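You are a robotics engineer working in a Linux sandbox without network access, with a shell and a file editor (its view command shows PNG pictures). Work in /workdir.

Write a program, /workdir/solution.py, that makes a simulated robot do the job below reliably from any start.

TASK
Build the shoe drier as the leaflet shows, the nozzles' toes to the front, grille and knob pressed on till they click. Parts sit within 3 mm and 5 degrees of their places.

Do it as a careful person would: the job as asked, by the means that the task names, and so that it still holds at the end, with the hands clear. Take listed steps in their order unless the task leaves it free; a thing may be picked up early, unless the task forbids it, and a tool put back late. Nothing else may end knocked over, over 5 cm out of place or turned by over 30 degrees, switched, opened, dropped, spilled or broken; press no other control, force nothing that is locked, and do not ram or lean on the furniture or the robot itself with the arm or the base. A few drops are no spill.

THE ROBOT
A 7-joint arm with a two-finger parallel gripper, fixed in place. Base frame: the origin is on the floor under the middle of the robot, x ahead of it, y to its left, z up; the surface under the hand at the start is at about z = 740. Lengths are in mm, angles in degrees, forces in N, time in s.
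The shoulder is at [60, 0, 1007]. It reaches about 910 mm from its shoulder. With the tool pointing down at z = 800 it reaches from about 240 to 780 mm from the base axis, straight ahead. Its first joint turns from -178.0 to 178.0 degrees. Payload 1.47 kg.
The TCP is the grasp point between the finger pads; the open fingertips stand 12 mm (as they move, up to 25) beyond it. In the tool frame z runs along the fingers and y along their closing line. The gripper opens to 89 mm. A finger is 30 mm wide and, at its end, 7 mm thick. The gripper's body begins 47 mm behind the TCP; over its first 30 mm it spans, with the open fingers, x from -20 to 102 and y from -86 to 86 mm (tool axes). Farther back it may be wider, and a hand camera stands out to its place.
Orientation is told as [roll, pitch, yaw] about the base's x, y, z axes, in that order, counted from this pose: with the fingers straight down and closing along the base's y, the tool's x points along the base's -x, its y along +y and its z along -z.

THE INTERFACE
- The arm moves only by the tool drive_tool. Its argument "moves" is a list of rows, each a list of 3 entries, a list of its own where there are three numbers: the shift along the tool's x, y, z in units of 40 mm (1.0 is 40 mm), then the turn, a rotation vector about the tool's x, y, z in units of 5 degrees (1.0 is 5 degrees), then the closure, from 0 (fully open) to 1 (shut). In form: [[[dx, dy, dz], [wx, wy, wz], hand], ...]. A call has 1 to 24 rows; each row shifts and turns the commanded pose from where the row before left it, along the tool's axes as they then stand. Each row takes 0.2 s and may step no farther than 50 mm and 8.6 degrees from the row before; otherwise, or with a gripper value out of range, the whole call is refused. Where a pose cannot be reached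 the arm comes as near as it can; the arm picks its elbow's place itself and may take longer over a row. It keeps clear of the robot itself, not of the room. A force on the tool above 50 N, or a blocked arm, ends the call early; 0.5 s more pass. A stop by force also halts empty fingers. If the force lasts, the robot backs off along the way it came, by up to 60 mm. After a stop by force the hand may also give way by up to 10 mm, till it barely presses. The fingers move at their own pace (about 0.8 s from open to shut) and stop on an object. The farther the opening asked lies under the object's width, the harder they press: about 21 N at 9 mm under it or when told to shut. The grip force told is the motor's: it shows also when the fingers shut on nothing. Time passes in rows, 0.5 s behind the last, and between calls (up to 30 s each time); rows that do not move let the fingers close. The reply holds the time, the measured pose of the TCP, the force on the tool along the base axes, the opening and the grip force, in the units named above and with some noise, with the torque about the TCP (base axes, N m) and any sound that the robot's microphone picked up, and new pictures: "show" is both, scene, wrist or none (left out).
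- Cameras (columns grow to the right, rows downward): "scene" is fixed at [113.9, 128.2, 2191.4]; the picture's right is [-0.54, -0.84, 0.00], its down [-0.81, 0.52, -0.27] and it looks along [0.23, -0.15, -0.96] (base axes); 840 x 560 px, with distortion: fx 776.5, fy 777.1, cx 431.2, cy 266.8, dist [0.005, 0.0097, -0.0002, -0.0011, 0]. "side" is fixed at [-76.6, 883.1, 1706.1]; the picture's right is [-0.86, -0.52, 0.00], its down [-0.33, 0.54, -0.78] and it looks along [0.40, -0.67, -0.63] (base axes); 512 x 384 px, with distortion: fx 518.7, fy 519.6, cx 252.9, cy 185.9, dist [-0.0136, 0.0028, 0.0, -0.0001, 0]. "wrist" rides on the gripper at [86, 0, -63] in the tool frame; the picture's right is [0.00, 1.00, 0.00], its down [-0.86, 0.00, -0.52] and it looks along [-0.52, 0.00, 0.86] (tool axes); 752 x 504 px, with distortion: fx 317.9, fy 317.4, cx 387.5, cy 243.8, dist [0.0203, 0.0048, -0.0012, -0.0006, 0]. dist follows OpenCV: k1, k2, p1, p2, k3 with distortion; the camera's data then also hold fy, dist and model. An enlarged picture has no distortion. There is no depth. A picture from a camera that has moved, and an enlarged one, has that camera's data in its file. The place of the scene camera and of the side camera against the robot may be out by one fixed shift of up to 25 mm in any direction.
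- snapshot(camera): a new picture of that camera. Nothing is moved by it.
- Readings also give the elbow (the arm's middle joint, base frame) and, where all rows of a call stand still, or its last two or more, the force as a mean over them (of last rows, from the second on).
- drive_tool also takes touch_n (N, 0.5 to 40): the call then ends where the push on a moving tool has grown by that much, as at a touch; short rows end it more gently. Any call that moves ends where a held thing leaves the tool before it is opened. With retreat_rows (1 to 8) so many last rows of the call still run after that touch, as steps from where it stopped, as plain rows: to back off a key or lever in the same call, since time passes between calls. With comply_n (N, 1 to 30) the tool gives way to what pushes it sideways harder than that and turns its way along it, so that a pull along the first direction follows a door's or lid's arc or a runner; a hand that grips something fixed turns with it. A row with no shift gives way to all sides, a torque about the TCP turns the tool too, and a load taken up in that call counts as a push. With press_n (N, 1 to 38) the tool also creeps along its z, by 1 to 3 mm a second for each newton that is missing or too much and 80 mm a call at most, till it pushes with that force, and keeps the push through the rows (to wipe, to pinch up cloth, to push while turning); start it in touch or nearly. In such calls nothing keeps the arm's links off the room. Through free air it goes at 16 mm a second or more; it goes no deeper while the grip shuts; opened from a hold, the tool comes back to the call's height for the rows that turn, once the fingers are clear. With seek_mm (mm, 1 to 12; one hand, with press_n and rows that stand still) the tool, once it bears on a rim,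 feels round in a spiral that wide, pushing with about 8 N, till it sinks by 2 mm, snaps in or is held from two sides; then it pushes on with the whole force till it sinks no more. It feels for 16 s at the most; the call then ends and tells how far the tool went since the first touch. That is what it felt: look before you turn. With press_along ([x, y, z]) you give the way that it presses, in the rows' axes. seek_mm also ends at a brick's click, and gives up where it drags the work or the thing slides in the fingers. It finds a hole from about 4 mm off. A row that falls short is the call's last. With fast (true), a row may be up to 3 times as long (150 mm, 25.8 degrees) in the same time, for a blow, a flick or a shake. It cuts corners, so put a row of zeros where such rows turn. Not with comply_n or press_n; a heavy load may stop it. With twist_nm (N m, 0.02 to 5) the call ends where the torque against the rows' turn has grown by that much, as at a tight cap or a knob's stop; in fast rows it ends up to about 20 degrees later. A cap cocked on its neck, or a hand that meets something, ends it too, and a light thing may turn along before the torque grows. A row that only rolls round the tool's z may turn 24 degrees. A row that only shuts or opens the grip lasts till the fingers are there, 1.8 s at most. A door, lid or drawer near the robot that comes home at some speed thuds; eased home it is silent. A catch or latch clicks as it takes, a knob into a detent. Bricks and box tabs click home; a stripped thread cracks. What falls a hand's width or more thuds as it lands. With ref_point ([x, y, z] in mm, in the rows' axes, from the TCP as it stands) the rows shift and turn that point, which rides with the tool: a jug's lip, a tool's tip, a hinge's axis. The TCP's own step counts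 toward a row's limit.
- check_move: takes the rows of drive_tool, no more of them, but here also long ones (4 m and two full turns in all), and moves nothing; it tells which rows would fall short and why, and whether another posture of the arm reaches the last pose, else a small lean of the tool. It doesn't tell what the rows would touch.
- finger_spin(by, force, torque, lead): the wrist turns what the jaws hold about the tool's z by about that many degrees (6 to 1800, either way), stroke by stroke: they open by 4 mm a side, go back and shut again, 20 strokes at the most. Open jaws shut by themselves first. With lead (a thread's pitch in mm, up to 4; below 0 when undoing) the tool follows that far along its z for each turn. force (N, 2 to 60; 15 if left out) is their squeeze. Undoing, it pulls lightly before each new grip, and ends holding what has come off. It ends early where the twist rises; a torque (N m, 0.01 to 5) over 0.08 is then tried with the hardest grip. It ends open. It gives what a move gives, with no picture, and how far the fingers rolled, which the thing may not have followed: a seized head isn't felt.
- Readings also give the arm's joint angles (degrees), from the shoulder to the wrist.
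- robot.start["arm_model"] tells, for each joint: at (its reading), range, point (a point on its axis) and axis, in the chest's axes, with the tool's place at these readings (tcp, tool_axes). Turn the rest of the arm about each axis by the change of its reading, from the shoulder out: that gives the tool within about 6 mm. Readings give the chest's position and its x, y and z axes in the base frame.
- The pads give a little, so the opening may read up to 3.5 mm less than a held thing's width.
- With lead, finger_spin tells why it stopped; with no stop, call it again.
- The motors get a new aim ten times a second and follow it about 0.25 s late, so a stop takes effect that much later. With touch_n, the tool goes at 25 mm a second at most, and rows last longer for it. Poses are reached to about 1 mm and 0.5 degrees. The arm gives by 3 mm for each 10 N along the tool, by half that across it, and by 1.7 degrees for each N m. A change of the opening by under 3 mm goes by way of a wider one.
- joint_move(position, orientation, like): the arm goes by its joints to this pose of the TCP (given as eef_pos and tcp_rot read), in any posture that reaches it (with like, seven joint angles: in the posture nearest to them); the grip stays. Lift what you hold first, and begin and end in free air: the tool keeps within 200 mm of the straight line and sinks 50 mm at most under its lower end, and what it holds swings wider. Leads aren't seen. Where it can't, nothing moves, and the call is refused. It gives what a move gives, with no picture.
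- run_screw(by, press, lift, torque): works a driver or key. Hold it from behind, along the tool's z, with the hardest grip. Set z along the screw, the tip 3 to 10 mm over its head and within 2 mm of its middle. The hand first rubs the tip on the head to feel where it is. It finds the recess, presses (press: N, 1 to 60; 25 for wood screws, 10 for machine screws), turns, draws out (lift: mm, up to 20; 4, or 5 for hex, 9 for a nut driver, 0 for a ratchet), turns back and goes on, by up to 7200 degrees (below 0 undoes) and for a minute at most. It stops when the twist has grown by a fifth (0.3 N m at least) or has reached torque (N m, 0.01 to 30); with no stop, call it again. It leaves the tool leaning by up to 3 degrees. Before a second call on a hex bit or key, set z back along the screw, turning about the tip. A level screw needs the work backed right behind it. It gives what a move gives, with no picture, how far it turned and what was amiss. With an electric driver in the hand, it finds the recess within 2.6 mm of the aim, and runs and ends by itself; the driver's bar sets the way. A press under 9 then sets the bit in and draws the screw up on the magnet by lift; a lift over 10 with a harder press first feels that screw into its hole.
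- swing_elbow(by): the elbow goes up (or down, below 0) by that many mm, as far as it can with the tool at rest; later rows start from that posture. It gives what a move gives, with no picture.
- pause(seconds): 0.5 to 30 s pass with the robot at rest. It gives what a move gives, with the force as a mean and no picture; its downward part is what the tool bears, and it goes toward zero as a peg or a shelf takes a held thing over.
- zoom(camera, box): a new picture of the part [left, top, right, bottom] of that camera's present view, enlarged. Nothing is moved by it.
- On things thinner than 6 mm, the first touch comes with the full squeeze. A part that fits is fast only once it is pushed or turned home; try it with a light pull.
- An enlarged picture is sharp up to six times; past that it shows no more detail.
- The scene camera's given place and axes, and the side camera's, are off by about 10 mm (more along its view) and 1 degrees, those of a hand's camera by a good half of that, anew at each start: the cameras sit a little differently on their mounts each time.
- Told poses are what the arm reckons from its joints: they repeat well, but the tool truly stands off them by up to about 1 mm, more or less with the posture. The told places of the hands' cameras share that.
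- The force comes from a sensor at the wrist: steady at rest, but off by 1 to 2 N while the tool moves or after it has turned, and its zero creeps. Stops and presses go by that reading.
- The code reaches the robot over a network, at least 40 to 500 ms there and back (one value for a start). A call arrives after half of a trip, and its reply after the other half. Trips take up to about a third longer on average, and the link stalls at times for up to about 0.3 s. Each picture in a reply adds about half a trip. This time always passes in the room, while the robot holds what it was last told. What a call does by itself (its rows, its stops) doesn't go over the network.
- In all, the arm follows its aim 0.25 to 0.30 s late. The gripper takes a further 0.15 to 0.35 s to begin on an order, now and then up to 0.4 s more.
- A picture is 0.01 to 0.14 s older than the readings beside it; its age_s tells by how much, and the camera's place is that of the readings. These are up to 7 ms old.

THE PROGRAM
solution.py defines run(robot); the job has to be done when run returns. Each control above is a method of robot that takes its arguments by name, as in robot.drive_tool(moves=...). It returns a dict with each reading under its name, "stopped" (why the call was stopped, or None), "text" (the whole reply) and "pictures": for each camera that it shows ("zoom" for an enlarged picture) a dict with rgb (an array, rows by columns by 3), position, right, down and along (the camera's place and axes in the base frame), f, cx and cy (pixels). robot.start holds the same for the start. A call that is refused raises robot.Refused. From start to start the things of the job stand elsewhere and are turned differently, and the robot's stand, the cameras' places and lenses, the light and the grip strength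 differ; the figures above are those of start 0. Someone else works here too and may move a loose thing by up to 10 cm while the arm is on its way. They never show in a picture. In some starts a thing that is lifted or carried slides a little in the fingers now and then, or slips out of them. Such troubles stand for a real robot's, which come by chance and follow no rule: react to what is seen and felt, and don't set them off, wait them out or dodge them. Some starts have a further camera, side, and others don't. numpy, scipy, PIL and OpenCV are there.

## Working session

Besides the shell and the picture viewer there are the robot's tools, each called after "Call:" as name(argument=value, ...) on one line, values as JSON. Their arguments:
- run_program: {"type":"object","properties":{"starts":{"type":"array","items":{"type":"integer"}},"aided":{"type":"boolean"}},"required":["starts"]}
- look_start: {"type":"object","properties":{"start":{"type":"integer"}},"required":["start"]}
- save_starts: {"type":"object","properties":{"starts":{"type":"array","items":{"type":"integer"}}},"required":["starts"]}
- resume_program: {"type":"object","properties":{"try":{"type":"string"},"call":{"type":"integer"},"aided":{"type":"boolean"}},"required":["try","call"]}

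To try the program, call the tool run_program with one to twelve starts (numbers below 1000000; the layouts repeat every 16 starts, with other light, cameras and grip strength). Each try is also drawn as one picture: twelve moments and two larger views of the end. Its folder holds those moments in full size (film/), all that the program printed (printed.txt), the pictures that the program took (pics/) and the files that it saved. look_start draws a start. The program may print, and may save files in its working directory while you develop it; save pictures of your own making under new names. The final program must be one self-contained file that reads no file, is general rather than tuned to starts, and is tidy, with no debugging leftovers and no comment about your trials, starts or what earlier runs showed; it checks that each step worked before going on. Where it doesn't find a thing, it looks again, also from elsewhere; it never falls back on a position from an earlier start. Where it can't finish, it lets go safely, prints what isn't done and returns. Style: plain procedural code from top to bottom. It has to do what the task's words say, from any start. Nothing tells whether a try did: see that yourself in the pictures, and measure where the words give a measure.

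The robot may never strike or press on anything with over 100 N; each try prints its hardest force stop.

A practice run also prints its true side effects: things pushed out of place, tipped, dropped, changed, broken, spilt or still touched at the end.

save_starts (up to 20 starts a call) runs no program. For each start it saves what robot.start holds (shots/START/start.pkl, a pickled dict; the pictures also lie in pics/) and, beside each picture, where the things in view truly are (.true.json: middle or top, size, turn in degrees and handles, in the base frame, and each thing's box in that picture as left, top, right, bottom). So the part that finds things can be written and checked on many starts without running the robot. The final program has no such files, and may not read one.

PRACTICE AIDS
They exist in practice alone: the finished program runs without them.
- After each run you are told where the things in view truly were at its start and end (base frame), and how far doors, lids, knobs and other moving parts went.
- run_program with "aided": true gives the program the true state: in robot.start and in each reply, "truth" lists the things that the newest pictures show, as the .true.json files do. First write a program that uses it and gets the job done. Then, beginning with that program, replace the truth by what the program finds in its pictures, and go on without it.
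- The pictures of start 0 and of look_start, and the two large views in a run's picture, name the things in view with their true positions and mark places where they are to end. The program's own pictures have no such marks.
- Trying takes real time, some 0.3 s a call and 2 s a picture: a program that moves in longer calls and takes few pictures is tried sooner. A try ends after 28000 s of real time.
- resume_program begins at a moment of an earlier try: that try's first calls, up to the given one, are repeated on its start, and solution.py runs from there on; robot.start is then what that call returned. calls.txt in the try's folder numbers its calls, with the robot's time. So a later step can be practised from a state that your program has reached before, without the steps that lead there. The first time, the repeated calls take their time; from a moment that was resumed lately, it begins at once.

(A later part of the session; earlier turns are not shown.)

```bash
cd /workdir && wc -l src/*.py dev/*.py && cat src/a_geom.py src/b_model.py
```

```text
   199 src/a_geom.py
    96 src/b_model.py
   166 src/c_arm.py
   333 src/d_sight.py
   158 src/e_find.py
   169 src/f_plan.py
   203 src/g_act.py
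    25 dev/e1.py
    47 dev/e2.py
    16 dev/e3.py
    29 dev/m1.py
    30 dev/m2.py
    35 dev/m3.py
    27 dev/m4.py
    19 dev/m5.py
    17 dev/m6.py
    33 dev/m7.py
    54 dev/meas.py
    12 dev/mont.py
    24 dev/off.py
     6 dev/rep.py
    15 dev/t1.py
     6 dev/t10.py
    16 dev/t11.py
    12 dev/t12.py
     8 dev/t2.py
    29 dev/t3.py
    18 dev/t4.py
    22 dev/t5.py
    15 dev/t6.py
    16 dev/t7.py
    13 dev/t8.py
    20 dev/t9.py
    42 dev/tail.py
    28 dev/util.py
    52 dev/xlib.py
  2010 total
"""Build the shoe drier in the leaflet's order, by sight and by touch.

Lengths are in mm, angles in degrees and forces in N; a pose is a 4 x 4 matrix.
"""
import itertools

import cv2
import numpy as np
from numpy.linalg import inv, norm
from scipy import ndimage
from scipy.optimize import least_squares
from scipy.spatial.transform import Rotation


# ---------------------------------------------------------------- poses

def shift(x, y, z):
    pose = np.eye(4)
    pose[:3, 3] = x, y, z
    return pose


def turn(axes, angles):
    pose = np.eye(4)
    pose[:3, :3] = Rotation.from_euler(axes, angles, degrees=True).as_matrix()
    return pose


def spin(vector):
    pose = np.eye(4)
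    pose[:3, :3] = Rotation.from_rotvec(vector, degrees=True).as_matrix()
    return pose


def spin_of(pose):
    return Rotation.from_matrix(pose[..., :3, :3]).as_rotvec(degrees=True)


def moved_to(pose, point):
    return shift(*(point - pose[:3, 3])) @ pose


def apply(pose, points):
    return np.asarray(points, float) @ pose[:3, :3].T + pose[:3, 3]


def unit(vectors):
    return vectors / np.maximum(norm(vectors, axis=-1, keepdims=True), 1e-9)


def heading(vector):
    return np.degrees(np.arctan2(vector[..., 1], vector[..., 0]))


def wrapped(angle):
    return (angle + 180) % 360 - 180


def angle_between(a, b):
    return np.degrees(np.arccos(np.clip(unit(a) @ unit(b), -1, 1)))


def swing(a, b):
    """The shortest turn that takes direction a to direction b."""
    return spin(unit(np.cross(a, b)) * angle_between(a, b))


def grid(*axes):
    return np.stack(np.meshgrid(*axes, indexing="ij"), -1).astype(float)


# ---------------------------------------------------------------- solids

# A solid's form lists the groups of axes in which it is round.
BOX, ROUND, EGG = ([0], [1], [2]), ([0, 1], [2]), ([0, 1, 2],)


def solid(form, pose, half, bore=0):
    return {"form": form, "pose": pose, "half": np.array(half, float), "bore": bore}


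def cylinder(radius, low, high, bore=0, at=(0, 0)):
    return solid(ROUND, shift(*at, (low + high) / 2), (radius, radius, (high - low) / 2), bore)


def block(xs, ys, zs):
    ends = np.array([xs, ys, zs], float)
    return solid(BOX, shift(*ends.mean(1)), np.ptp(ends, axis=1) / 2)


def placed(pose, solids):
    return [dict(body, pose=pose @ body["pose"]) for body in solids]


def local(body, points):
    return (points - body["pose"][:3, 3]) @ body["pose"][:3, :3]


def distance(solids, points, within=1e4):
    """Distance of each point from the nearest solid (negative inside), up to `within`."""
    nearest = np.full(points.shape[:-1], float(within))
    flat = points.reshape(-1, 3)
    low, high = flat.min(0, initial=1e6) - within, flat.max(0, initial=-1e6) + within
    for body in solids:
        middle, extent = body["pose"][:3, 3], np.abs(body["pose"][:3, :3]) @ body["half"]
        if (middle + extent < low).any() or (middle - extent > high).any():
            continue
        q, half = local(body, points), body["half"]
        if body["form"] == EGG:
            scale = norm(q / half, axis=-1) + 1e-9
            gap = scale * (scale - 1) / (norm(q / half ** 2, axis=-1) + 1e-9)
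        else:
            gaps = np.array([norm(q[..., axes], axis=-1) - half[axes[0]] for axes in body["form"]])
            if body["bore"]:
                gaps[0] = np.maximum(gaps[0], body["bore"] - half[0] - gaps[0])
            gap = norm(np.maximum(gaps, 0), axis=0) + np.minimum(gaps.max(0), 0)
        nearest = np.minimum(nearest, gap)
    return nearest


def passage(start, way):
    """Where lines enter and leave the unit ball."""
    a, b = (way * way).sum(-1) + 1e-12, (start * way).sum(-1)
    root = np.sqrt(np.maximum(b * b - a * ((start * start).sum(-1) - 1), 0))
    return (-b - root) / a, (-b + root) / a


def crossing(body, points, ends):
    """Where the lines from the points to their ends enter and leave a solid, its bore included."""
    start, half = local(body, points), body["half"] - 0.2
    way = local(body, ends) - start
    spans = np.array([passage(start[..., axes] / half[axes], way[..., axes] / half[axes])
                      for axes in body["form"]])
    return np.maximum(spans[:, 0].max(0), 0), np.minimum(spans[:, 1].min(0), 1)


def hidden(solids, points, eye):
    """Which of the points the solids hide from the eye."""
    covered = np.zeros(len(points), bool)
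    for body in solids:
        first, last = crossing(body, points, eye)
        through = last > first
        if body["bore"]:
            start, end = (local(body, at)[..., :2] / (body["bore"] + 0.2) for at in (points, eye))
            enter, leave = passage(start, end - start)
            through &= (first < enter) | (last > leave)
        covered |= through
    return covered


# An edge is an array of points, each paired with a second one a little farther along it.

def circle(radius, height, at=(0, 0)):
    angles = np.linspace(0, 2 * np.pi, int(np.clip(3 * radius, 6, 48)), endpoint=False)
    angles = angles[:, None] + [0, 0.01]
    return np.stack([at[0] + radius * np.cos(angles), at[1] + radius * np.sin(angles),
                     np.full(angles.shape, height)], -1)


def line(a, b, step=3):
    a, b = np.array(a, float), np.array(b, float)
    count = int(np.clip(norm(b - a) / step, 2, 30))
    along = (np.arange(count)[:, None] + [0.5, 0.55]) / count
    return a + along[..., None] * (b - a)


def edges_of(body, eye):
    """The creases of a solid, and its contour as seen from the eye."""
    half, eye = body["half"], local(body, eye)
    if body["form"] == BOX:
        corners = np.array(list(itertools.product((-1, 1), repeat=3)))
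        edges = [line(a * half, b * half) for a, b in itertools.combinations(corners, 2)
                 if (a != b).sum() == 1]
    elif body["form"] == ROUND:
        edges = [circle(radius, z) for radius in (half[0], body["bore"]) if radius
                 for z in (-half[2], half[2])]
        if norm(eye[:2]) > half[0]:
            aside = np.arccos(half[0] / norm(eye[:2]))
            for angle in np.arctan2(eye[1], eye[0]) + np.array([-aside, aside]):
                x, y = half[0] * np.cos(angle), half[0] * np.sin(angle)
                edges.append(line((x, y, -half[2]), (x, y, half[2])))
    else:
        near = min(1 / norm(eye / half), 0.9)
        rim = circle(20 * np.sqrt(1 - near ** 2), 20 * near) / 20
        edges = [apply(swing(np.array([0, 0, 1.0]), eye / half), rim) * half]
    return apply(body["pose"], np.concatenate(edges))


def skin(solids, step):
    """Points spread over the surfaces of the solids."""
    points = []
    for body in solids:
        cube = grid(*[np.linspace(-1, 1, int(np.ceil(2 * half / step)) + 1) for half in body["half"]])
        cube = cube[np.abs(cube).max(-1) == 1]
        for axes in body["form"]:
            cube[:, axes] = unit(cube[:, axes]) * np.abs(cube[:, axes]).max(1, keepdims=True)
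        cube *= body["half"]
        points.append(apply(body["pose"], cube[norm(cube[:, :2], axis=1) >= body["bore"]]))
    return np.concatenate(points)


# ---------------------------------------------------------------- the kit and the bench

UP = np.array([0, 0, 1.0])

# A part's frame lies in the middle of its foot with z up; a nozzle's toe points along x.
# The base's frame has x to its back and y to its left.
HEAD = shift(12, 0, 49.3) @ turn("y", -21.2)
HEAD_HALF = np.array([38, 18.9, 13.5])
RIBS = [np.array([x + side, y, 1.0 + HEAD_HALF[2] * np.sqrt(1 - (x / 38) ** 2 - (y / 19) ** 2)])
        for x in (-12.7, -4.2, 4.1, 12.4, 20.8) for side in (-1.2, 1.2) for y in (-4, 0, 4)]
SPIGOTS = [(x, y) for x in (45, -45) for y in (110, -110)]
SOCKETS = [(-36, 46), (-36, -46)]
SHAFT, WELL = (-46, 0), (42, 0)

SHAPES = {
    "base": [block((-85, 85), (-150, 150), (0, 45)), cylinder(2.5, 45, 57, at=SHAFT)]
    + [cylinder(20.4, 45, 53, at=at) for at in SPIGOTS]
    + [cylinder(15.2, 53, 69, at=at) for at in SPIGOTS]
    + [cylinder(14.8, 45, 59, 11.5, at) for at in SOCKETS]
    + [block((18.5, 65.5), (side * 32, side * 34.5), (45, 51)) for side in (-1, 1)]
    + [block((42 + side * 21, 42 + side * 23.5), (-32, 32), (45, 51)) for side in (-1, 1)],
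    "filter": [block((-20, 20), (-31, 31), (0, 18))],
    "grille": [block((-27.1, 27.1), (-38.1, 38.1), (0, 24))],
    "cartridge": [cylinder(11, 0, 44)],
    "knob": [cylinder(14.7, 0, 17.5)],
    "collar": [cylinder(27, 0, 16, 21)],
    "air tube": [cylinder(18, 0, 85, 15.85)],
    "riser": [cylinder(18, 15, 65, 15.85), cylinder(15.2, 0, 15)],
    "nozzle": [cylinder(18, 15, 39), cylinder(15.2, 0, 15), solid(EGG, HEAD, HEAD_HALF)],
}

# Edges that show on a part besides those of its solids.
MARKS = {
    "base": [circle(12, 71, at) for at in SPIGOTS] + [circle(11.4, 59, at) for at in SOCKETS],
    "filter": [line((-16, y, 18.1), (16, y, 18.1), 10) for y in np.arange(-27, 28, 2)],
    "grille": [line((-23, y, 24), (23, y, 24), 10) for y in np.linspace(-34.6, 34.6, 20)],
    "cartridge": [circle(1.3, 44.1)],
    "nozzle": [apply(HEAD, [[point, point + (0, 0.1, 0)] for point in RIBS])],
}


def seat(kind, at, height, depth, yaw=0):
    """Where a part belongs on the base, and how far it slides in or on to get there."""
    return {"kind": kind, "pose": shift(*at, height) @ turn("z", yaw), "depth": depth}


# The leaflet's steps in their order. The risers go on the two back tubes.
SEATS = ([seat("filter", WELL, 45, 6), seat("grille", WELL, 45, 18)]
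         + [seat("cartridge", at, 45, 14) for at in SOCKETS] + [seat("knob", SHAFT, 45, 12)]
         + [seat("collar", at, 45, 26) for at in SPIGOTS]
         + [seat("air tube", at, 53, 18) for at in SPIGOTS]
         + [seat("riser", at, 123, 15) for at in SPIGOTS[:2]]
         + [seat("nozzle", at, 123, 15, 180) for at in SPIGOTS[2:]]
         + [seat("nozzle", at, 173, 15, 180) for at in SPIGOTS[:2]])
CLICKING = ("grille", "knob")

# The bench, in the frame of the base as it stands at first.
HOLDERS = [(x, y) for x in (-23.5, -138.5) for y in (-225, -335)]
MAT = block((-226, 116), (-409, 409), (-10, 0))
TABLE = [block((-254, 530), (-600, 488), (-60, -10)), block((-254, 124), (-600, 600), (-60, -10))]
SHELF = block((133, 560), (496, 1400), (-750, 1200))
BENCH = [MAT, *TABLE, SHELF] + [cylinder(21, 0, 16, 16.3, at) for at in HOLDERS]

# The leaflet's frame lies in the middle of its lower edge, with x up the page.
LEAFLET = [block((0, 305), (-212, 212), (-6, 2))]


# ---------------------------------------------------------------- the hand

FULL_WIDTH = 89
POINTING_DOWN = np.diag([-1.0, 1, -1, 1])
CAMERA = shift(86, 0, -63) @ turn("y", -31.1) @ turn("z", 90)


def fingertip(width):
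    """How far the fingertips stand beyond the TCP; they swing on links 55 mm long."""
    return np.sqrt(55 ** 2 - (width / 2 - 9) ** 2) - 29.7


def finger_solids(width):
    tip, y = fingertip(width), width / 2
    lean = np.degrees(np.arcsin((y - 9) / 55))
    finger = [block((-15.5, 15.5), (y, y + 7), (tip - 40, tip)),
              block((-15.5, 15.5), (y + 2, y + 12), (tip - 40, tip - 17)),
              block((-17, 17), (y + 3, y + 19), (tip - 54, tip - 38)),
              block((-15, 15), (y + 10, y + 34), (tip - 69, tip - 50)),
              solid(BOX, shift(0, 28, -83) @ turn("x", -lean) @ shift(0, 0, 22), (17, 16, 26))]
    return finger + placed(turn("z", 180), finger)


def body_solids():
    return [block((-20, 20), (-50, 50), (-100, -66)), block((-38, 38), (-50, 50), (-150, -85)),
            solid(BOX, CAMERA @ shift(0, 0, -10), (24, 22, 16)),
            solid(BOX, shift(62, 0, -112) @ turn("y", 42), (8, 12, 45))]
```

```bash
cd /workdir && cat src/c_arm.py
```

```text
# ---------------------------------------------------------------- the arm

WRIST_REACH = 640


def arm_at(cell, joints):
    """The joints' points and axes and the tool's pose, for each row of joint angles."""
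    model, count = cell["arm"], len(joints)
    frame = np.tile(cell["chest"], (count, 1, 1))
    points, axes = np.zeros((2, count, 7, 3))
    for i in range(7):
        point, axis = np.array(model["point"][i]), unit(np.array(model["axis"][i]))
        points[:, i] = frame[:, :3, :3] @ point + frame[:, :3, 3]
        axes[:, i] = frame[:, :3, :3] @ axis
        step = np.tile(np.eye(4), (count, 1, 1))
        step[:, :3, :3] = Rotation.from_rotvec(
            np.outer(joints[:, i] - model["at"][i], axis), degrees=True).as_matrix()
        step[:, :3, 3] = point - step[:, :3, :3] @ point
        frame = frame @ step
    tool = shift(*model["tcp"])
    tool[:3, :3] = Rotation.from_matrix(np.transpose(model["tool_axes"])).as_matrix()
    return points, axes, frame @ tool


def postures(cell, poses):
    """Elbow-up joint angles for each pose, and whether they reach it with some room to spare."""
    poses = np.array(poses)
    shoulder = apply(cell["chest"], cell["arm"]["point"][0])
    low, high = np.transpose(cell["arm"]["range"])
    along, across = poses[:, :3, 2], poses[:, :3, 0]
    level = across + (along - UP) * across[:, 2:] / np.maximum(1 - along[:, 2:], 0.1)
    joints = np.tile([0, 10, 0, 100, 0, 70, 0.0], (len(poses), 1))
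    joints[:, 0] = heading(poses[:, :3, 3] - 200 * along - shoulder)
    joints[:, 6] = wrapped(joints[:, 0] - heading(level))
    for _ in range(18):
        points, axes, tool = arm_at(cell, joints)
        twist = np.radians(spin_of(poses[:, :3, :3] @ tool[:, :3, :3].transpose(0, 2, 1)))
        miss = np.hstack([poses[:, :3, 3] - tool[:, :3, 3], 200 * twist])
        rates = np.concatenate([np.cross(axes, tool[:, None, :3, 3] - points), 200 * axes], -1)
        step = (rates @ np.linalg.solve(rates.transpose(0, 2, 1) @ rates + 100 * np.eye(6),
                                        miss[..., None]))[..., 0]
        joints += np.degrees(step) / np.maximum(np.abs(step).max(1, keepdims=True) / 0.3, 1)
    wrist = points[:, 5] - shoulder
    reached = ((norm(miss, axis=1) < 1) & (joints > low + 3).all(1) & (joints < high - 3).all(1)
               & (np.abs(joints[:, 2::2]) < (70, 100, 160)).all(1) & (joints[:, 1] > -50)
               & (norm(wrist, axis=1) < WRIST_REACH) & (norm(wrist[:, :2], axis=1) > 140))
    return joints, reached


def arm_balls(cell, joints):
    """Centres of balls, 50 mm in radius, that cover the forearm and the wrist."""
    points, axes, tool = arm_at(cell, np.atleast_2d(joints))
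    balls = [tool[:, :3, 3] - back * tool[:, :3, 2] for back in (180, 220, 250)]
    balls += [points[:, 5] - back * axes[:, 4] + side * axes[:, 5]
              for back in (0, 60, 120) for side in (-45, 0, 45)]
    balls += [points[:, 5] - back * axes[:, 4] for back in (180, 240, 300)]
    return np.stack(balls, 1)


def obstacles(cell, but=()):
    solids = (placed(cell["bench"], BENCH + placed(cell["leaflet"], LEAFLET))
              + placed(cell["base"], SHAPES["base"]))
    for part in cell["parts"]:
        if not any(part is other for other in (*but, cell["held"])):
            solids += placed(part["pose"], SHAPES[part["kind"]])
    return solids


def swept(poses, points):
    poses = np.array(poses)
    return points @ poses[:, :3, :3].transpose(0, 2, 1) + poses[:, None, :3, 3]


def note(cell, reply):
    cell["reply"] = reply
    cell["tool"] = shift(*reply["eef_pos"]) @ turn("xyz", reply["tcp_rot"]) @ POINTING_DOWN
    cell["clicked"] |= "click" in reply["text"].lower()
    return reply


def between(a, b, share):
    pose = a @ spin(share * spin_of(inv(a) @ b))
    return moved_to(pose, a[:3, 3] + share * (b[:3, 3] - a[:3, 3]))


def drive(cell, poses, step=40, **options):
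    """Move through the poses. True if the tool got to the last of them."""
    track = [cell["tool"]]
    for pose in poses:
        start = track[-1]
        change = inv(start) @ pose
        count = int(max(norm(change[:3, 3]) / step, norm(spin_of(change)) / 8)) + 1
        track += [between(start, pose, (i + 1) / count) for i in range(count)]
    # A short last row brings the tool in gently and exactly.
    last = norm(track[-1][:3, 3] - track[-2][:3, 3])
    if last > 6:
        track.insert(-1, between(track[-2], track[-1], 1 - 2.5 / last))
    closure = 1 - cell["width"] / FULL_WIDTH
    changes = [inv(a) @ b for a, b in zip(track, track[1:])]
    rows = [[(c[:3, 3] / 40).tolist(), (spin_of(c) / 5).tolist(), closure] for c in changes]
    for first in range(0, len(rows), 24):
        if note(cell, cell["robot"].drive_tool(moves=rows[first:first + 24], **options))["stopped"]:
            return False
        miss = inv(cell["tool"]) @ track[min(first + 24, len(rows))]
        if norm(miss[:3, 3]) > 6 or norm(spin_of(miss)) > 4:
            return False
    return True


def stand(cell, rows=1, **options):
    row = [[0, 0, 0], [0, 0, 0], 1 - cell["width"] / FULL_WIDTH]
    return note(cell, cell["robot"].drive_tool(moves=[row] * rows, **options))


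def set_width(cell, width):
    cell["width"] = float(np.clip(width, 0, FULL_WIDTH))
    return stand(cell)["width"]


def raised(cell, pose, height):
    """The pose lifted to a height, and drawn in as far as the arm needs to reach it."""
    pose = shift(0, 0, max(height - pose[2, 3], 0)) @ pose
    outward = unit(pose[:3, 3] * (1, 1, 0)) * np.sign(norm(pose[:2, 3]) - 480)
    options = [shift(*(-back * outward)) @ pose for back in range(0, 200, 20)]
    joints, reached = postures(cell, options)
    return options[reached.argmax()], joints[reached.argmax()]


def route(cell, goal):
    """The lowest way to the goal that passes well over everything, or None."""
    outline = skin(finger_solids(cell["width"]) + body_solids(), 14)
    if cell["held"]:
        outline = np.vstack([outline, apply(cell["grip"], skin(SHAPES[cell["held"]["kind"]], 10))])
    solids, start = obstacles(cell), cell["tool"]
    room = distance(solids, swept([start, goal], outline), 30).min(1)
    for level in range(105, 420, 25):
        ends = []
        for pose in (start, goal):
            hang = pose[2, 3] - apply(pose, outline)[:, 2].min()
            ends.append(raised(cell, pose, cell["bench"][2, 3] + level + hang))
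        (up, first), (over, last) = ends
        joints = np.linspace(first, last, 25)
        arc = arm_at(cell, joints)[2]
        legs = [[between(a, b, share) for share in np.linspace(0, 1, 9)]
                for a, b in ((start, up), (goal, over))]
        if (all(distance(solids, swept(leg, outline), 30).min() > min(gap - 2, 6)
                for leg, gap in zip(legs, room))
                and distance(solids, swept(arc, outline), 30).min() > 18
                and distance(solids, arm_balls(cell, joints), 80).min() > 60):
            changes = inv(arc[:-1]) @ arc[1:]
            rows = np.maximum(norm(changes[:, :3, 3], axis=1) / 37, norm(spin_of(changes), axis=1) / 7.5)
            rows = np.append(0, np.cumsum(rows))
            shares = np.interp(np.linspace(0, rows[-1], int(rows[-1]) + 2), rows, np.linspace(0, 1, 25))
            arc = arm_at(cell, first + np.outer(shares, last - first))[2]
            return [up, *arc[1:-1], over, goal]
    return None


def travel(cell, goal):
    way = route(cell, goal)
    if way is None:
        return False
    way = [a for a, b in zip(way, way[1:]) if not np.allclose(a, b)] + [goal]
    return drive(cell, way)
```

```bash
cd /workdir && cat src/d_sight.py
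```

```text
# ---------------------------------------------------------------- pictures

BINS = 12

# Ranges of hue, saturation and brightness.
COLOURS = {
    "knob": ((-15, 10), (0.35, 1), (0.08, 2)),
    "cartridge": ((100, 170), (0.22, 1), (0.04, 2)),
    "riser": ((34, 55), (0.55, 1), (0.08, 2)),
    "collar": ((208, 235), (0.3, 1), (0.08, 2)),
    "filter": ((5, 27), (0.1, 1), (0.25, 2)),
    "air tube": ((0, 360), (0, 0.22), (0.05, 0.62)),
    "grille": ((0, 360), (0, 0.3), (0, 0.3)),
    "nozzle": ((0, 360), (0, 0.3), (0, 0.3)),
    "leaflet": ((0, 360), (0, 0.18), (0.4, 2)),
}


def project(view, points):
    """Pixels of points; those behind the camera fall far outside the picture."""
    q = local(view, points)
    return view["centre"] + view["f"] * q[..., :2] / np.maximum(q[..., 2:], 1)


def in_picture(view, pixels, border=3):
    return ((pixels >= border) & (pixels < np.array(view["image"].shape[1::-1]) - 1 - border)).all(-1)


def pixel_index(view, pixels):
    rows, columns = view["image"].shape[:2]
    return (np.clip(pixels[..., 1] + 0.5, 0, rows - 1).astype(int),
            np.clip(pixels[..., 0] + 0.5, 0, columns - 1).astype(int))


def take_view(cell, point=None, radius=None):
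    """A picture from the hand: all that it sees, or enlarged round a point."""
    lens = cell["robot"].start["pictures"]["wrist"]
    size = np.array(lens["rgb"].shape[1::-1])
    middle, half = size / 2, size / 2
    if point is not None:
        q = apply(inv(cell["tool"] @ CAMERA), point)
        half = size * np.clip(lens["f"] * radius / max(q[2], 1) / size[1], 0.1, 0.5)
        middle = np.clip([lens["cx"], lens["cy"]] + lens["f"] * q[:2] / max(q[2], 1), half, size - half)
    box = np.round([*(middle - half), *(middle + half)]).astype(int).tolist()
    picture = cell["robot"].zoom(camera="wrist", box=box)["pictures"]["zoom"]
    return as_view(cell, picture, cell["reply"]["width"])


def colour_masks(image):
    hsv, masks = cv2.cvtColor(image / 255, cv2.COLOR_RGB2HSV), {}
    for kind, ranges in COLOURS.items():
        low, high = np.float32(ranges).T
        above = hsv - low
        above[..., 0] %= 360
        masks[kind] = cv2.inRange(above, np.zeros(3), np.float64(high - low)) > 0
    return masks


def as_view(cell, picture, width):
    told = shift(*picture["position"])
    told[:3, :3] = Rotation.from_matrix(
        np.transpose([picture["right"], picture["down"], picture["along"]])).as_matrix()
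    image = cv2.GaussianBlur(np.float32(picture["rgb"] / cell["white"]), (0, 0), 0.8)
    slopes = np.array([cv2.Sobel(image, -1, *order) / 8 for order in ((1, 0), (0, 1))])
    slopes = np.take_along_axis(slopes, norm(slopes, axis=0).argmax(-1)[None, ..., None], -1)[..., 0]
    # The least slope that counts as an edge grows with the grain and the brightness.
    faint = 2.5 * np.percentile(norm(slopes, axis=0), 35) + 0.008 * image.max(-1) + 0.15
    across, down = np.clip(100 * slopes / faint, -20000, 20000).astype(np.int16)
    edge = cv2.Canny(across, down, 100, 180, L2gradient=True) > 0
    facing = np.arctan2(slopes[1], slopes[0]) / np.pi * BINS
    # For each direction, the distance to the nearest edge that faces it, in quarter pixels.
    gaps = []
    for i in range(BINS):
        alike = edge & (np.abs((facing - i + BINS / 2) % BINS - BINS / 2) < 1.3)
        gaps.append(np.minimum(4 * cv2.distanceTransform(np.uint8(~alike), cv2.DIST_L2, 3), 255))
    return {"told": told, "pose": told @ cell["mount"], "f": picture["f"],
            "centre": np.array([picture["cx"], picture["cy"]]) - 0.5,
            "image": image, "faint": faint, "gaps": np.uint8(gaps), "colours": colour_masks(image),
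            "fingers": placed(told @ inv(CAMERA), finger_solids(width))}


def viewpoint(cell, target, eye):
    """A tool pose that puts the camera at or near the eye, looking at the target; or None."""
    easy = 430 * unit(target * (1, 1, 0)) + (0, 0, max(eye[2], cell["bench"][2, 3] + 380))
    outline = skin(finger_solids(FULL_WIDTH) + body_solids(), 20)
    solids = obstacles(cell)
    for share in np.linspace(0, 1, 6):
        at = eye + share * (easy - eye)
        poses = [shift(*at) @ swing(-UP, target - at) @ turn("z", roll) @ POINTING_DOWN @ inv(CAMERA)
                 for roll in range(0, 360, 15)]
        joints, reached = postures(cell, poses)
        reached &= distance(solids, swept(poses, outline), 50).min(1) > 40
        reached &= distance(solids, arm_balls(cell, joints), 100).min(1) > 80
        effort = norm(spin_of(inv(cell["tool"]) @ poses), axis=1) + 0.6 * np.abs(joints[:, 6])
        if reached.any():
            return poses[np.where(reached, effort, np.inf).argmin()]
    return None


def look(cell, target, eye, radius=None):
    """Go and look at the target. Gives a list: the view, if the camera got there."""
    pose = viewpoint(cell, target, eye)
    if pose is None or not travel(cell, pose):
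        return []
    return [take_view(cell, target if radius else None, radius)]


# ---------------------------------------------------------------- fitting shapes to pictures

SKINS = {kind: skin(solids, 9) for kind, solids in SHAPES.items()}
HEIGHTS = {kind: points[:, 2].max() for kind, points in SKINS.items()}


def middle_of(kind, pose):
    return apply(pose, (0, 0, HEIGHTS[kind] / 2))


def nudged(pose, pivot, change):
    """The pose after a shift and a turn (six numbers) in the pivot's frame."""
    return pivot @ shift(*change[:3]) @ spin(change[3:]) @ inv(pivot) @ pose


def pixel_rates(view, points, pivot):
    """How the points' pixels move with each of the six numbers of a nudge."""
    axes = pivot[:3, :3].T[:, None]
    moves = np.concatenate([np.broadcast_to(axes, (3, len(points), 3)),
                            np.radians(np.cross(axes, points - pivot[:3, 3]))])
    return (project(view, points + 0.01 * moves) - project(view, points)) / 0.01


def visible_edges(kind, pose, view, others=()):
    """Points on the edges that the view should show, with their pixels and normals."""
    solids, eye = placed(pose, SHAPES[kind]), view["pose"][:3, 3]
    blurred = kind in ("filter", "cartridge") and pixels_per_mm(view, pose[:3, 3]) < 1.4
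    edges = [apply(pose, np.concatenate(MARKS[kind]))] if kind in MARKS and not blurred else []
    for body in solids if kind != "base" else []:
        # Creases where two solids of a part meet hardly show.
        own = edges_of(body, eye)
        edges.append(own[distance([other for other in solids if other is not body], own[:, 0], 4) > 3.5])
    edges = np.concatenate(edges)
    pixels = project(view, edges)
    keep = in_picture(view, pixels[:, 0]) & ~hidden([*solids, *others], edges[:, 0], eye)
    normals = unit(pixels[keep, 1] - pixels[keep, 0]) @ [[0, 1], [-1, 0]]
    return edges[keep, 0], pixels[keep, 0], normals


def in_the_way(kind, pose, view, others):
    """The fingers and other solids that come near the line of sight to a part."""
    sight = np.linspace(middle_of(kind, pose), view["pose"][:3, 3], 30)
    size = norm(np.ptp(SKINS[kind], axis=0)) / 2 + 10
    return [body for body in view["fingers"] + list(others) if distance([body], sight, size).min() < size]


def edge_gaps(view, pixels, normals):
    """Distance in pixels to the nearest edge that runs the same way."""
    facing = np.round(heading(normals) / 180 * BINS).astype(int) % BINS
    return view["gaps"][(facing, *pixel_index(view, pixels))] / np.float32(4)


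def edge_offsets(view, pixels, normals, reach):
    """How far along each normal the likeliest edge lies, and how clear it is (0: there is none)."""
    steps = np.arange(-np.ceil(reach) - 1, np.ceil(reach) + 1.1, 0.5)
    profile = 0
    for aside in (-1.2, 0, 1.2):
        at = pixels + aside * normals @ [[0, 1], [-1, 0]]
        at = np.float32(at[:, None] + steps[:, None] * normals[:, None])
        profile += cv2.remap(view["image"], at, None, cv2.INTER_CUBIC, borderMode=cv2.BORDER_REPLICATE) / 3
    slope = np.abs(profile[:, 2:] - profile[:, :-2]).max(-1) / view["faint"][pixel_index(view, pixels)][:, None]
    before, peak, after, steps = slope[:, :-2], slope[:, 1:-1], slope[:, 2:], steps[2:-2]
    clear = ((peak >= before) & (peak > after) & (peak > 1)) * peak / (peak + 5)
    best = np.arange(len(pixels)), (clear * np.exp(-(steps / reach) ** 2)).argmax(1)
    fine = 0.25 * (before - after)[best] / np.minimum((before - 2 * peak + after)[best], -1e-6)
    return np.where(clear[best] > 0, steps[best[1]] + fine, 0), clear[best]


def pixels_per_mm(view, point):
    return view["f"] / max(local(view, point)[2], 1)


def search(kind, pose, views, spread, axes=np.eye(4), others=()):
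    """The pose, within about `spread` along and about the axes, whose edges lie best on the pictures'."""
    spread, draws = np.array(spread, float), np.random.default_rng(0)
    blockers = [in_the_way(kind, pose, view, others) for view in views]
    for scale in (1, 0.7, 0.45, 0.3, 0.18, 0.1):
        pivot = moved_to(axes, middle_of(kind, pose))
        changes = draws.normal(size=(400, 6)) * spread * scale * draws.uniform(0.2, 1, (400, 1))
        changes[0] = 0
        scores = np.zeros(len(changes))
        for view, solids in zip(views, blockers):
            points, pixels, normals = visible_edges(kind, pose, view, solids)
            gaps = edge_gaps(view, pixels + np.tensordot(changes, pixel_rates(view, points, pivot), 1), normals)
            slack = max(0.4 * spread[:3].max() * scale * pixels_per_mm(view, pivot[:3, 3]), 1)
            scores += (1 / (1 + (gaps / slack) ** 2)).sum(1)
        pose = nudged(pose, pivot, changes[scores.argmax()])
    return pose


def refine(kind, pose, views, spread, axes=np.eye(4), others=(), reaches=(3, 2, 1.5)):
    """Settle the pose on the nearest edges, to a fraction of a pixel."""
    blockers = [in_the_way(kind, pose, view, others) for view in views]
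    stiffness, total = 1 / np.maximum(spread, 1e-4) ** 2, np.zeros(6)
    for reach in reaches:
        pivot = moved_to(axes, middle_of(kind, pose))
        rows = [np.zeros((0, 8))]
        for view, solids in zip(views, blockers):
            points, pixels, normals = visible_edges(kind, pose, view, solids)
            if len(points):
                rates = (pixel_rates(view, points, pivot) * normals).sum(-1).T
                rows.append(np.column_stack([rates, *edge_offsets(view, pixels, normals, reach)]))
        rows = np.concatenate(rows)
        rates, offsets, change = rows[:, :6], rows[:, 6], np.zeros(6)
        for _ in range(6):
            weighed = rates.T * rows[:, 7] / (1 + (3 * (offsets - rates @ change) / reach) ** 2) ** 1.5
            change = np.linalg.solve(weighed @ rates + np.diag(stiffness), weighed @ offsets - stiffness * total)
        pose, total = nudged(pose, pivot, change), total + change
    return pose


def edge_match(kind, pose, views, others=()):
    """The share of the expected edge points that the views do show, and how many were expected."""
    hits = [np.zeros(0)]
    for view in views:
        _, pixels, normals = visible_edges(kind, pose, view, in_the_way(kind, pose, view, others))
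        slack = max(1.2, 0.7 * pixels_per_mm(view, middle_of(kind, pose)))
        hits.append(edge_gaps(view, pixels, normals) <= slack)
    hits = np.concatenate(hits)
    return hits.sum() / max(len(hits), 1), len(hits)


# ---------------------------------------------------------------- the base and the camera's mount

SPIGOT_TOPS = 821


def spot_base(view, level):
    """The base's pose from its six dark openings, with the spigots' tops near that level; or None."""
    xs = np.arange(-600, 600, 3)
    plane = grid(xs + view["pose"][0, 3], xs + view["pose"][1, 3], [level])[:, :, 0]
    flat = cv2.remap(view["image"].min(-1), np.float32(project(view, plane)), None, cv2.INTER_LINEAR)
    ring = np.abs(norm(grid(range(-7, 8), range(-7, 8)), axis=-1) - 6.5) < 0.5
    around, inside = cv2.erode(flat, np.uint8(ring)), cv2.blur(flat, (3, 3))
    holes = cv2.blur(cv2.dilate(np.maximum(around - inside, 0) / (around + 30), np.ones((4, 4))), (3, 3))
    best = 0, None
    for yaw in range(0, 360, 2):
        offsets = np.round(apply(turn("z", yaw), [(*at, 0) for at in SPIGOTS + SOCKETS])[:, :2] / 3)
        score = sum(np.roll(holes, -offset.astype(int), (0, 1)) for offset in offsets)
        if score.max() > best[0]:
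            best = score.max(), shift(*plane.reshape(-1, 3)[score.argmax()] - 71 * UP) @ turn("z", yaw)
    return base_in(view, best[1], (5, 5, 12, 0, 0, 2)) if best[0] > 0.8 else None


def base_in(view, pose, spread):
    for scale in (1, 0.3):
        pose = search("base", pose, [view], np.multiply(spread, scale))
    pose = refine("base", pose, [view], (5, 5, 5, 1, 1, 2), reaches=(4, 3, 2, 1.5))
    share, count = edge_match("base", pose, [view])
    return pose if share > 0.7 and count > 110 else None


def find_base(cell):
    """Look down from over the bench, in one direction after another, till the base shows."""
    facing = heading(cell["tool"][:3, 3])
    for aside in (0, -35, 35, -70, 70):
        angle = float(wrapped(facing + aside))
        pose = turn("z", angle) @ shift(450, 0, 1130) @ turn("z", 180) @ POINTING_DOWN @ turn("y", 25)
        rpy = Rotation.from_matrix((pose @ POINTING_DOWN)[:3, :3]).as_euler("xyz", degrees=True)
        try:
            note(cell, cell["robot"].joint_move(position=pose[:3, 3].tolist(), orientation=rpy.tolist(),
                                                like=postures(cell, [pose])[0][0].tolist()))
        except cell["robot"].Refused:
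            continue
        base = spot_base(take_view(cell), SPIGOT_TOPS)
        if base is not None:
            cell["base"] = cell["bench"] = shift(*base[:3, 3]) @ turn("z", heading(base[:3, 0]))
            return True
    return False


def calibrate(cell):
    """Find the camera's true mount, the colour of the light and the base's exact pose together."""
    target, sightings = apply(cell["base"], (0, 0, 60)), []
    facing = heading(target) + 180
    for yaw, tilt, away in ((0, 31, 330), (60, 5, 300), (120, -5, 310), (0, -5, 270), (-60, 25, 350), (-120, -5, 310)):
        camera = turn("z", facing + yaw) @ POINTING_DOWN @ turn("y", tilt) @ CAMERA
        pose = moved_to(camera, target - away * camera[:3, 2]) @ inv(CAMERA)
        if travel(cell, raised(cell, pose, 0)[0]):
            view = take_view(cell, target, 150)
            seen = spot_base(view, cell["base"][2, 3] + 71)
            if seen is not None:
                sightings.append((view, seen))
    if len(sightings) < 4:
        return False
    marks = np.concatenate(MARKS["base"])[::6, 0]

    def unpack(values):
        return shift(*values[:3]) @ spin(values[3:6]), cell["base"] @ shift(*values[6:9]) @ turn("z", values[9])

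    def misses(values):
        mount, base = unpack(values)
        return np.ravel([project(dict(view, pose=view["told"] @ mount), apply(base, marks))
                         - project(view, apply(seen, marks)) for view, seen in sightings])

    result = least_squares(misses, np.zeros(10), loss="soft_l1", f_scale=0.5)
    if np.median(np.abs(result.fun)) > 0.8:
        return False
    cell["mount"], cell["base"] = unpack(result.x)
    cell["bench"] = cell["base"]
    lid = grid(np.linspace(-8, 8, 3), np.linspace(-120, 120, 25), [45]).reshape(-1, 3)
    shades = np.concatenate([view["image"][pixel_index(view, project(view, apply(seen, lid)))]
                             for view, seen in sightings]) * cell["white"]
    shades = shades[shades.max(1) <= max(235, np.percentile(shades.max(1), 15))]
    cell["white"] = np.median(shades / shades.mean(1, keepdims=True), axis=0)
    return True


def bench_views(cell):
    views = []
    stops = [(-150, y) for y in (-420, -210, 0, 210, 420)] + [(50, y) for y in (380, 210, 0, -210, -420)]
    for x, y in stops:
        views += look(cell, apply(cell["bench"], (0.7 * x, y, 0)), apply(cell["bench"], (x, y, 380)))
    return views


def new_cell(robot):
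    chest = shift(*robot.start["chest position"])
    chest[:3, :3] = Rotation.from_matrix(np.transpose(robot.start["chest axes"])).as_matrix()
    cell = {"robot": robot, "arm": robot.start["arm_model"], "chest": chest, "width": FULL_WIDTH,
            "mount": np.eye(4), "white": np.ones(3), "leaflet": shift(150, 0, -10) @ turn("y", -58),
            "parts": [], "held": None, "clicked": False}
    note(cell, robot.start)
    return cell
```

```bash
cd /workdir && cat src/e_find.py
```

```text
# ---------------------------------------------------------------- finding the loose parts

KIT = {"knob": 1, "cartridge": 2, "riser": 2, "collar": 4, "filter": 1, "air tube": 4, "grille": 1, "nozzle": 4}

# The least turn about its z after which a part looks the same; the others are round.
PERIODS = {"filter": 180, "grille": 180, "nozzle": 360}
TWO_ENDED = ("collar", "air tube")


def coloured(kind, view, pixels):
    return view["colours"][kind][pixel_index(view, pixels)]


def colour_match(kind, pose, views, others=()):
    points, hits = apply(pose, SKINS[kind]), [np.zeros(0)]
    for view in views:
        pixels = project(view, points)
        keep = in_picture(view, pixels) & ~hidden(in_the_way(kind, pose, view, others), points, view["pose"][:3, 3])
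        hits.append(coloured(kind, view, pixels[keep]))
    hits = np.concatenate(hits)
    return hits.sum() / max(len(hits), 1)


def likeness(kind, pose, views, others=()):
    """How well the views bear out a part at this pose, from 0 to 1."""
    share, count = edge_match(kind, pose, views, others)
    return share * min(count / 30, 1) * min(colour_match(kind, pose, views, others) / 0.55, 1)


def attitudes(kind, upright, step):
    """The ways in which a part rests on a level surface, with its middle over the origin."""
    tilts = [turn("x", 90)] + [turn("x", 180)] * (kind not in (*TWO_ENDED, "cartridge"))
    if kind in PERIODS:
        tilts = [turn("x", 90), turn("x", -90)] if kind == "nozzle" else tilts + [turn("y", 90)]
    poses = []
    for tilt in [np.eye(4)] if upright else tilts:
        pose = tilt @ shift(0, 0, -HEIGHTS[kind] / 2)
        pose = shift(0, 0, -apply(pose, SKINS[kind])[:, 2].min()) @ pose
        period = PERIODS.get(kind, 1) if abs(tilt[2, 2]) > 0.5 else 180 if kind in TWO_ENDED else 360
        poses += [turn("z", yaw) @ pose for yaw in range(0, period, step)]
    return poses


def on_ground(cell, spots):
    """The points of the table, the mat or the base's lid at these places on the bench."""
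    points = apply(cell["bench"], np.insert(spots, 2, -10, axis=-1))
    for frame, body in ((cell["bench"], MAT), (cell["base"], SHAPES["base"][0])):
        body, = placed(frame, [body])
        over = (np.abs(local(body, points)) < body["half"])[..., :2].all(-1)
        points[over, 2] = body["pose"][2, 3] + body["half"][2]
    return points


def best_views(views, point, others, count):
    """The nearest views in which the space round the point is in sight."""
    probes = point + np.array([[0, 0, 20], [25, 0, 20], [-25, 0, 20], [0, 25, 20], [0, -25, 20], [0, 0, 70]])
    costs = []
    for view in views:
        eye = view["pose"][:3, 3]
        seen = in_picture(view, project(view, probes)) & ~hidden(view["fingers"] + others, probes, eye)
        costs.append(norm(eye - point) + 600 * (1 - seen.mean()) if seen.mean() > 0.4 else np.inf)
    return [views[i] for i in np.argsort(costs)[:count] if np.isfinite(costs[i])]


def tiles_in(cell, views):
    """The bench in squares: for each, points on the ground and the views that show it best."""
    tiles, square = [], grid(*[np.arange(-22, 23, 4)] * 2).reshape(-1, 2)
    for spot in grid(range(-235, 250, 48), range(-552, 553, 48)).reshape(-1, 2):
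        points = on_ground(cell, spot + square)
        seen = best_views(views, points.mean(0), placed(cell["base"], SHAPES["base"][:1]), 3)
        if len(seen) > 1:
            tiles.append((points, seen))
    return tiles


def guesses(kind, poses, tiles):
    """For each tile that shows the part's colour, the likeliest place of one of the resting poses."""
    found = []
    for points, views in tiles:
        middle, best = points.mean(0), (0, None)
        for pose in poses:
            sample = apply(pose, SKINS[kind][::len(SKINS[kind]) // 16])
            tint = np.mean([coloured(kind, view, project(view, points[:, None] + sample)) for view in views], (0, 2))
            if tint.max() < 0.2:
                break
            places, scores = points[tint > 0.4], []
            if len(places):
                for view in views:
                    edges, _, normals = visible_edges(kind, shift(*middle) @ pose, view)
                    gaps = edge_gaps(view, project(view, places[:, None] - middle + edges), normals)
                    scores.append(1 / (1 + (gaps / (2.5 * pixels_per_mm(view, middle))) ** 2))
                scores = np.hstack(scores + [np.zeros((len(places), 5))]).mean(1) * np.minimum(tint[tint > 0.4] + 0.3, 1)
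                best = max(best, (scores.max(), shift(*places[scores.argmax()]) @ pose), key=lambda pair: pair[0])
        if best[0] > 0.4:
            found.append(best)
    return sorted(found, key=lambda pair: -pair[0])


def fitted(kind, pose, views, others, reach=3):
    """The best fit near a resting pose, with its likeness: level, or leaning if that is clearly better."""
    best = -1, pose
    for lean in (0, 14, 10):
        spread = reach, reach, 0.3 * lean, lean, lean, 8
        fit = refine(kind, search(kind, best[1], views, spread, others=others), views, spread, others=others)
        score = likeness(kind, fit, views, others) - 0.06 * (lean > 0) - 0.06 * (fit[2, 2] < -0.5)
        if score > best[0]:
            best = score, fit
        if best[0] > 0.8:
            break
    return best


def overlaps(cell, kind, pose):
    """Whether a part at this pose would share its room with something known."""
    filled = [dict(body, bore=0) for part in cell["parts"] for body in placed(part["pose"], SHAPES[part["kind"]])]
    points = apply(pose, SKINS[kind])
    behind = placed(cell["bench"] @ cell["leaflet"], [block((0, 305), (-205, 205), (-200, 0))])
    return ((distance(filled, points, 5) < 1) | (distance(obstacles(cell) + behind, points, 5) < -4)).mean() > 0.12


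def missing(cell, kind):
    return KIT[kind] - sum(part["kind"] == kind for part in cell["parts"])


def find_parts(cell, views):
    """Add the parts that are not known yet, as far as the views show them."""
    tiles, fits = tiles_in(cell, views), {kind: [] for kind in KIT}
    for upright, enough in ((True, 0.68), (False, 0.5)):
        for kind in KIT:
            if not missing(cell, kind):
                continue
            others, tried = obstacles(cell), []
            for _, pose in guesses(kind, attitudes(kind, upright, 15), tiles):
                middle = middle_of(kind, pose)
                if len(tried) < missing(cell, kind) + 4 and not overlaps(cell, kind, pose) \
                        and all(norm(middle - other) > 12 for other in tried):
                    tried.append(middle)
                    fits[kind].append(fitted(kind, pose, best_views(views, middle, [], 4), others))
            for score, pose in sorted(fits[kind], key=lambda pair: -pair[0]):
                ok = score > enough and missing(cell, kind) and not overlaps(cell, kind, pose)
                trace("fit", kind, upright, round(score, 2), bool(ok), overlaps(cell, kind, pose), middle_of(kind, pose), pose[:3, 2])
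                if score > enough and missing(cell, kind) and not overlaps(cell, kind, pose):
                    cell["parts"].append({"kind": kind, "pose": pose, "place": None})


def find_leaflet(cell, views):
    """Fit the leaflet behind the mat: pale just inside its outline and not just outside."""
    inside = [(8, y, 0) for y in range(-200, 201, 40)] + [(x, y, 0) for x in range(10, 100, 20) for y in (-205, 205)]
    outside = np.array(inside) + [(-12, 0, 0) if x == 8 else (0, 10 * np.sign(y), 0) for x, y, _ in inside]
    poses = np.array([shift(x, y, -10) @ lean for lean in [turn("yz", (-58, yaw)) for yaw in range(-8, 9)]
                      for x in range(135, 190, 4) for y in range(-160, 161, 4)])
    points, scores = swept(cell["bench"] @ poses, np.vstack([inside, outside])), 0
    for view in views:
        pixels = project(view, points)
        scores += (coloured("leaflet", view, pixels) & in_picture(view, pixels)) @ np.repeat([1, -1], len(inside))
    cell["leaflet"] = poses[scores.argmax()]
```

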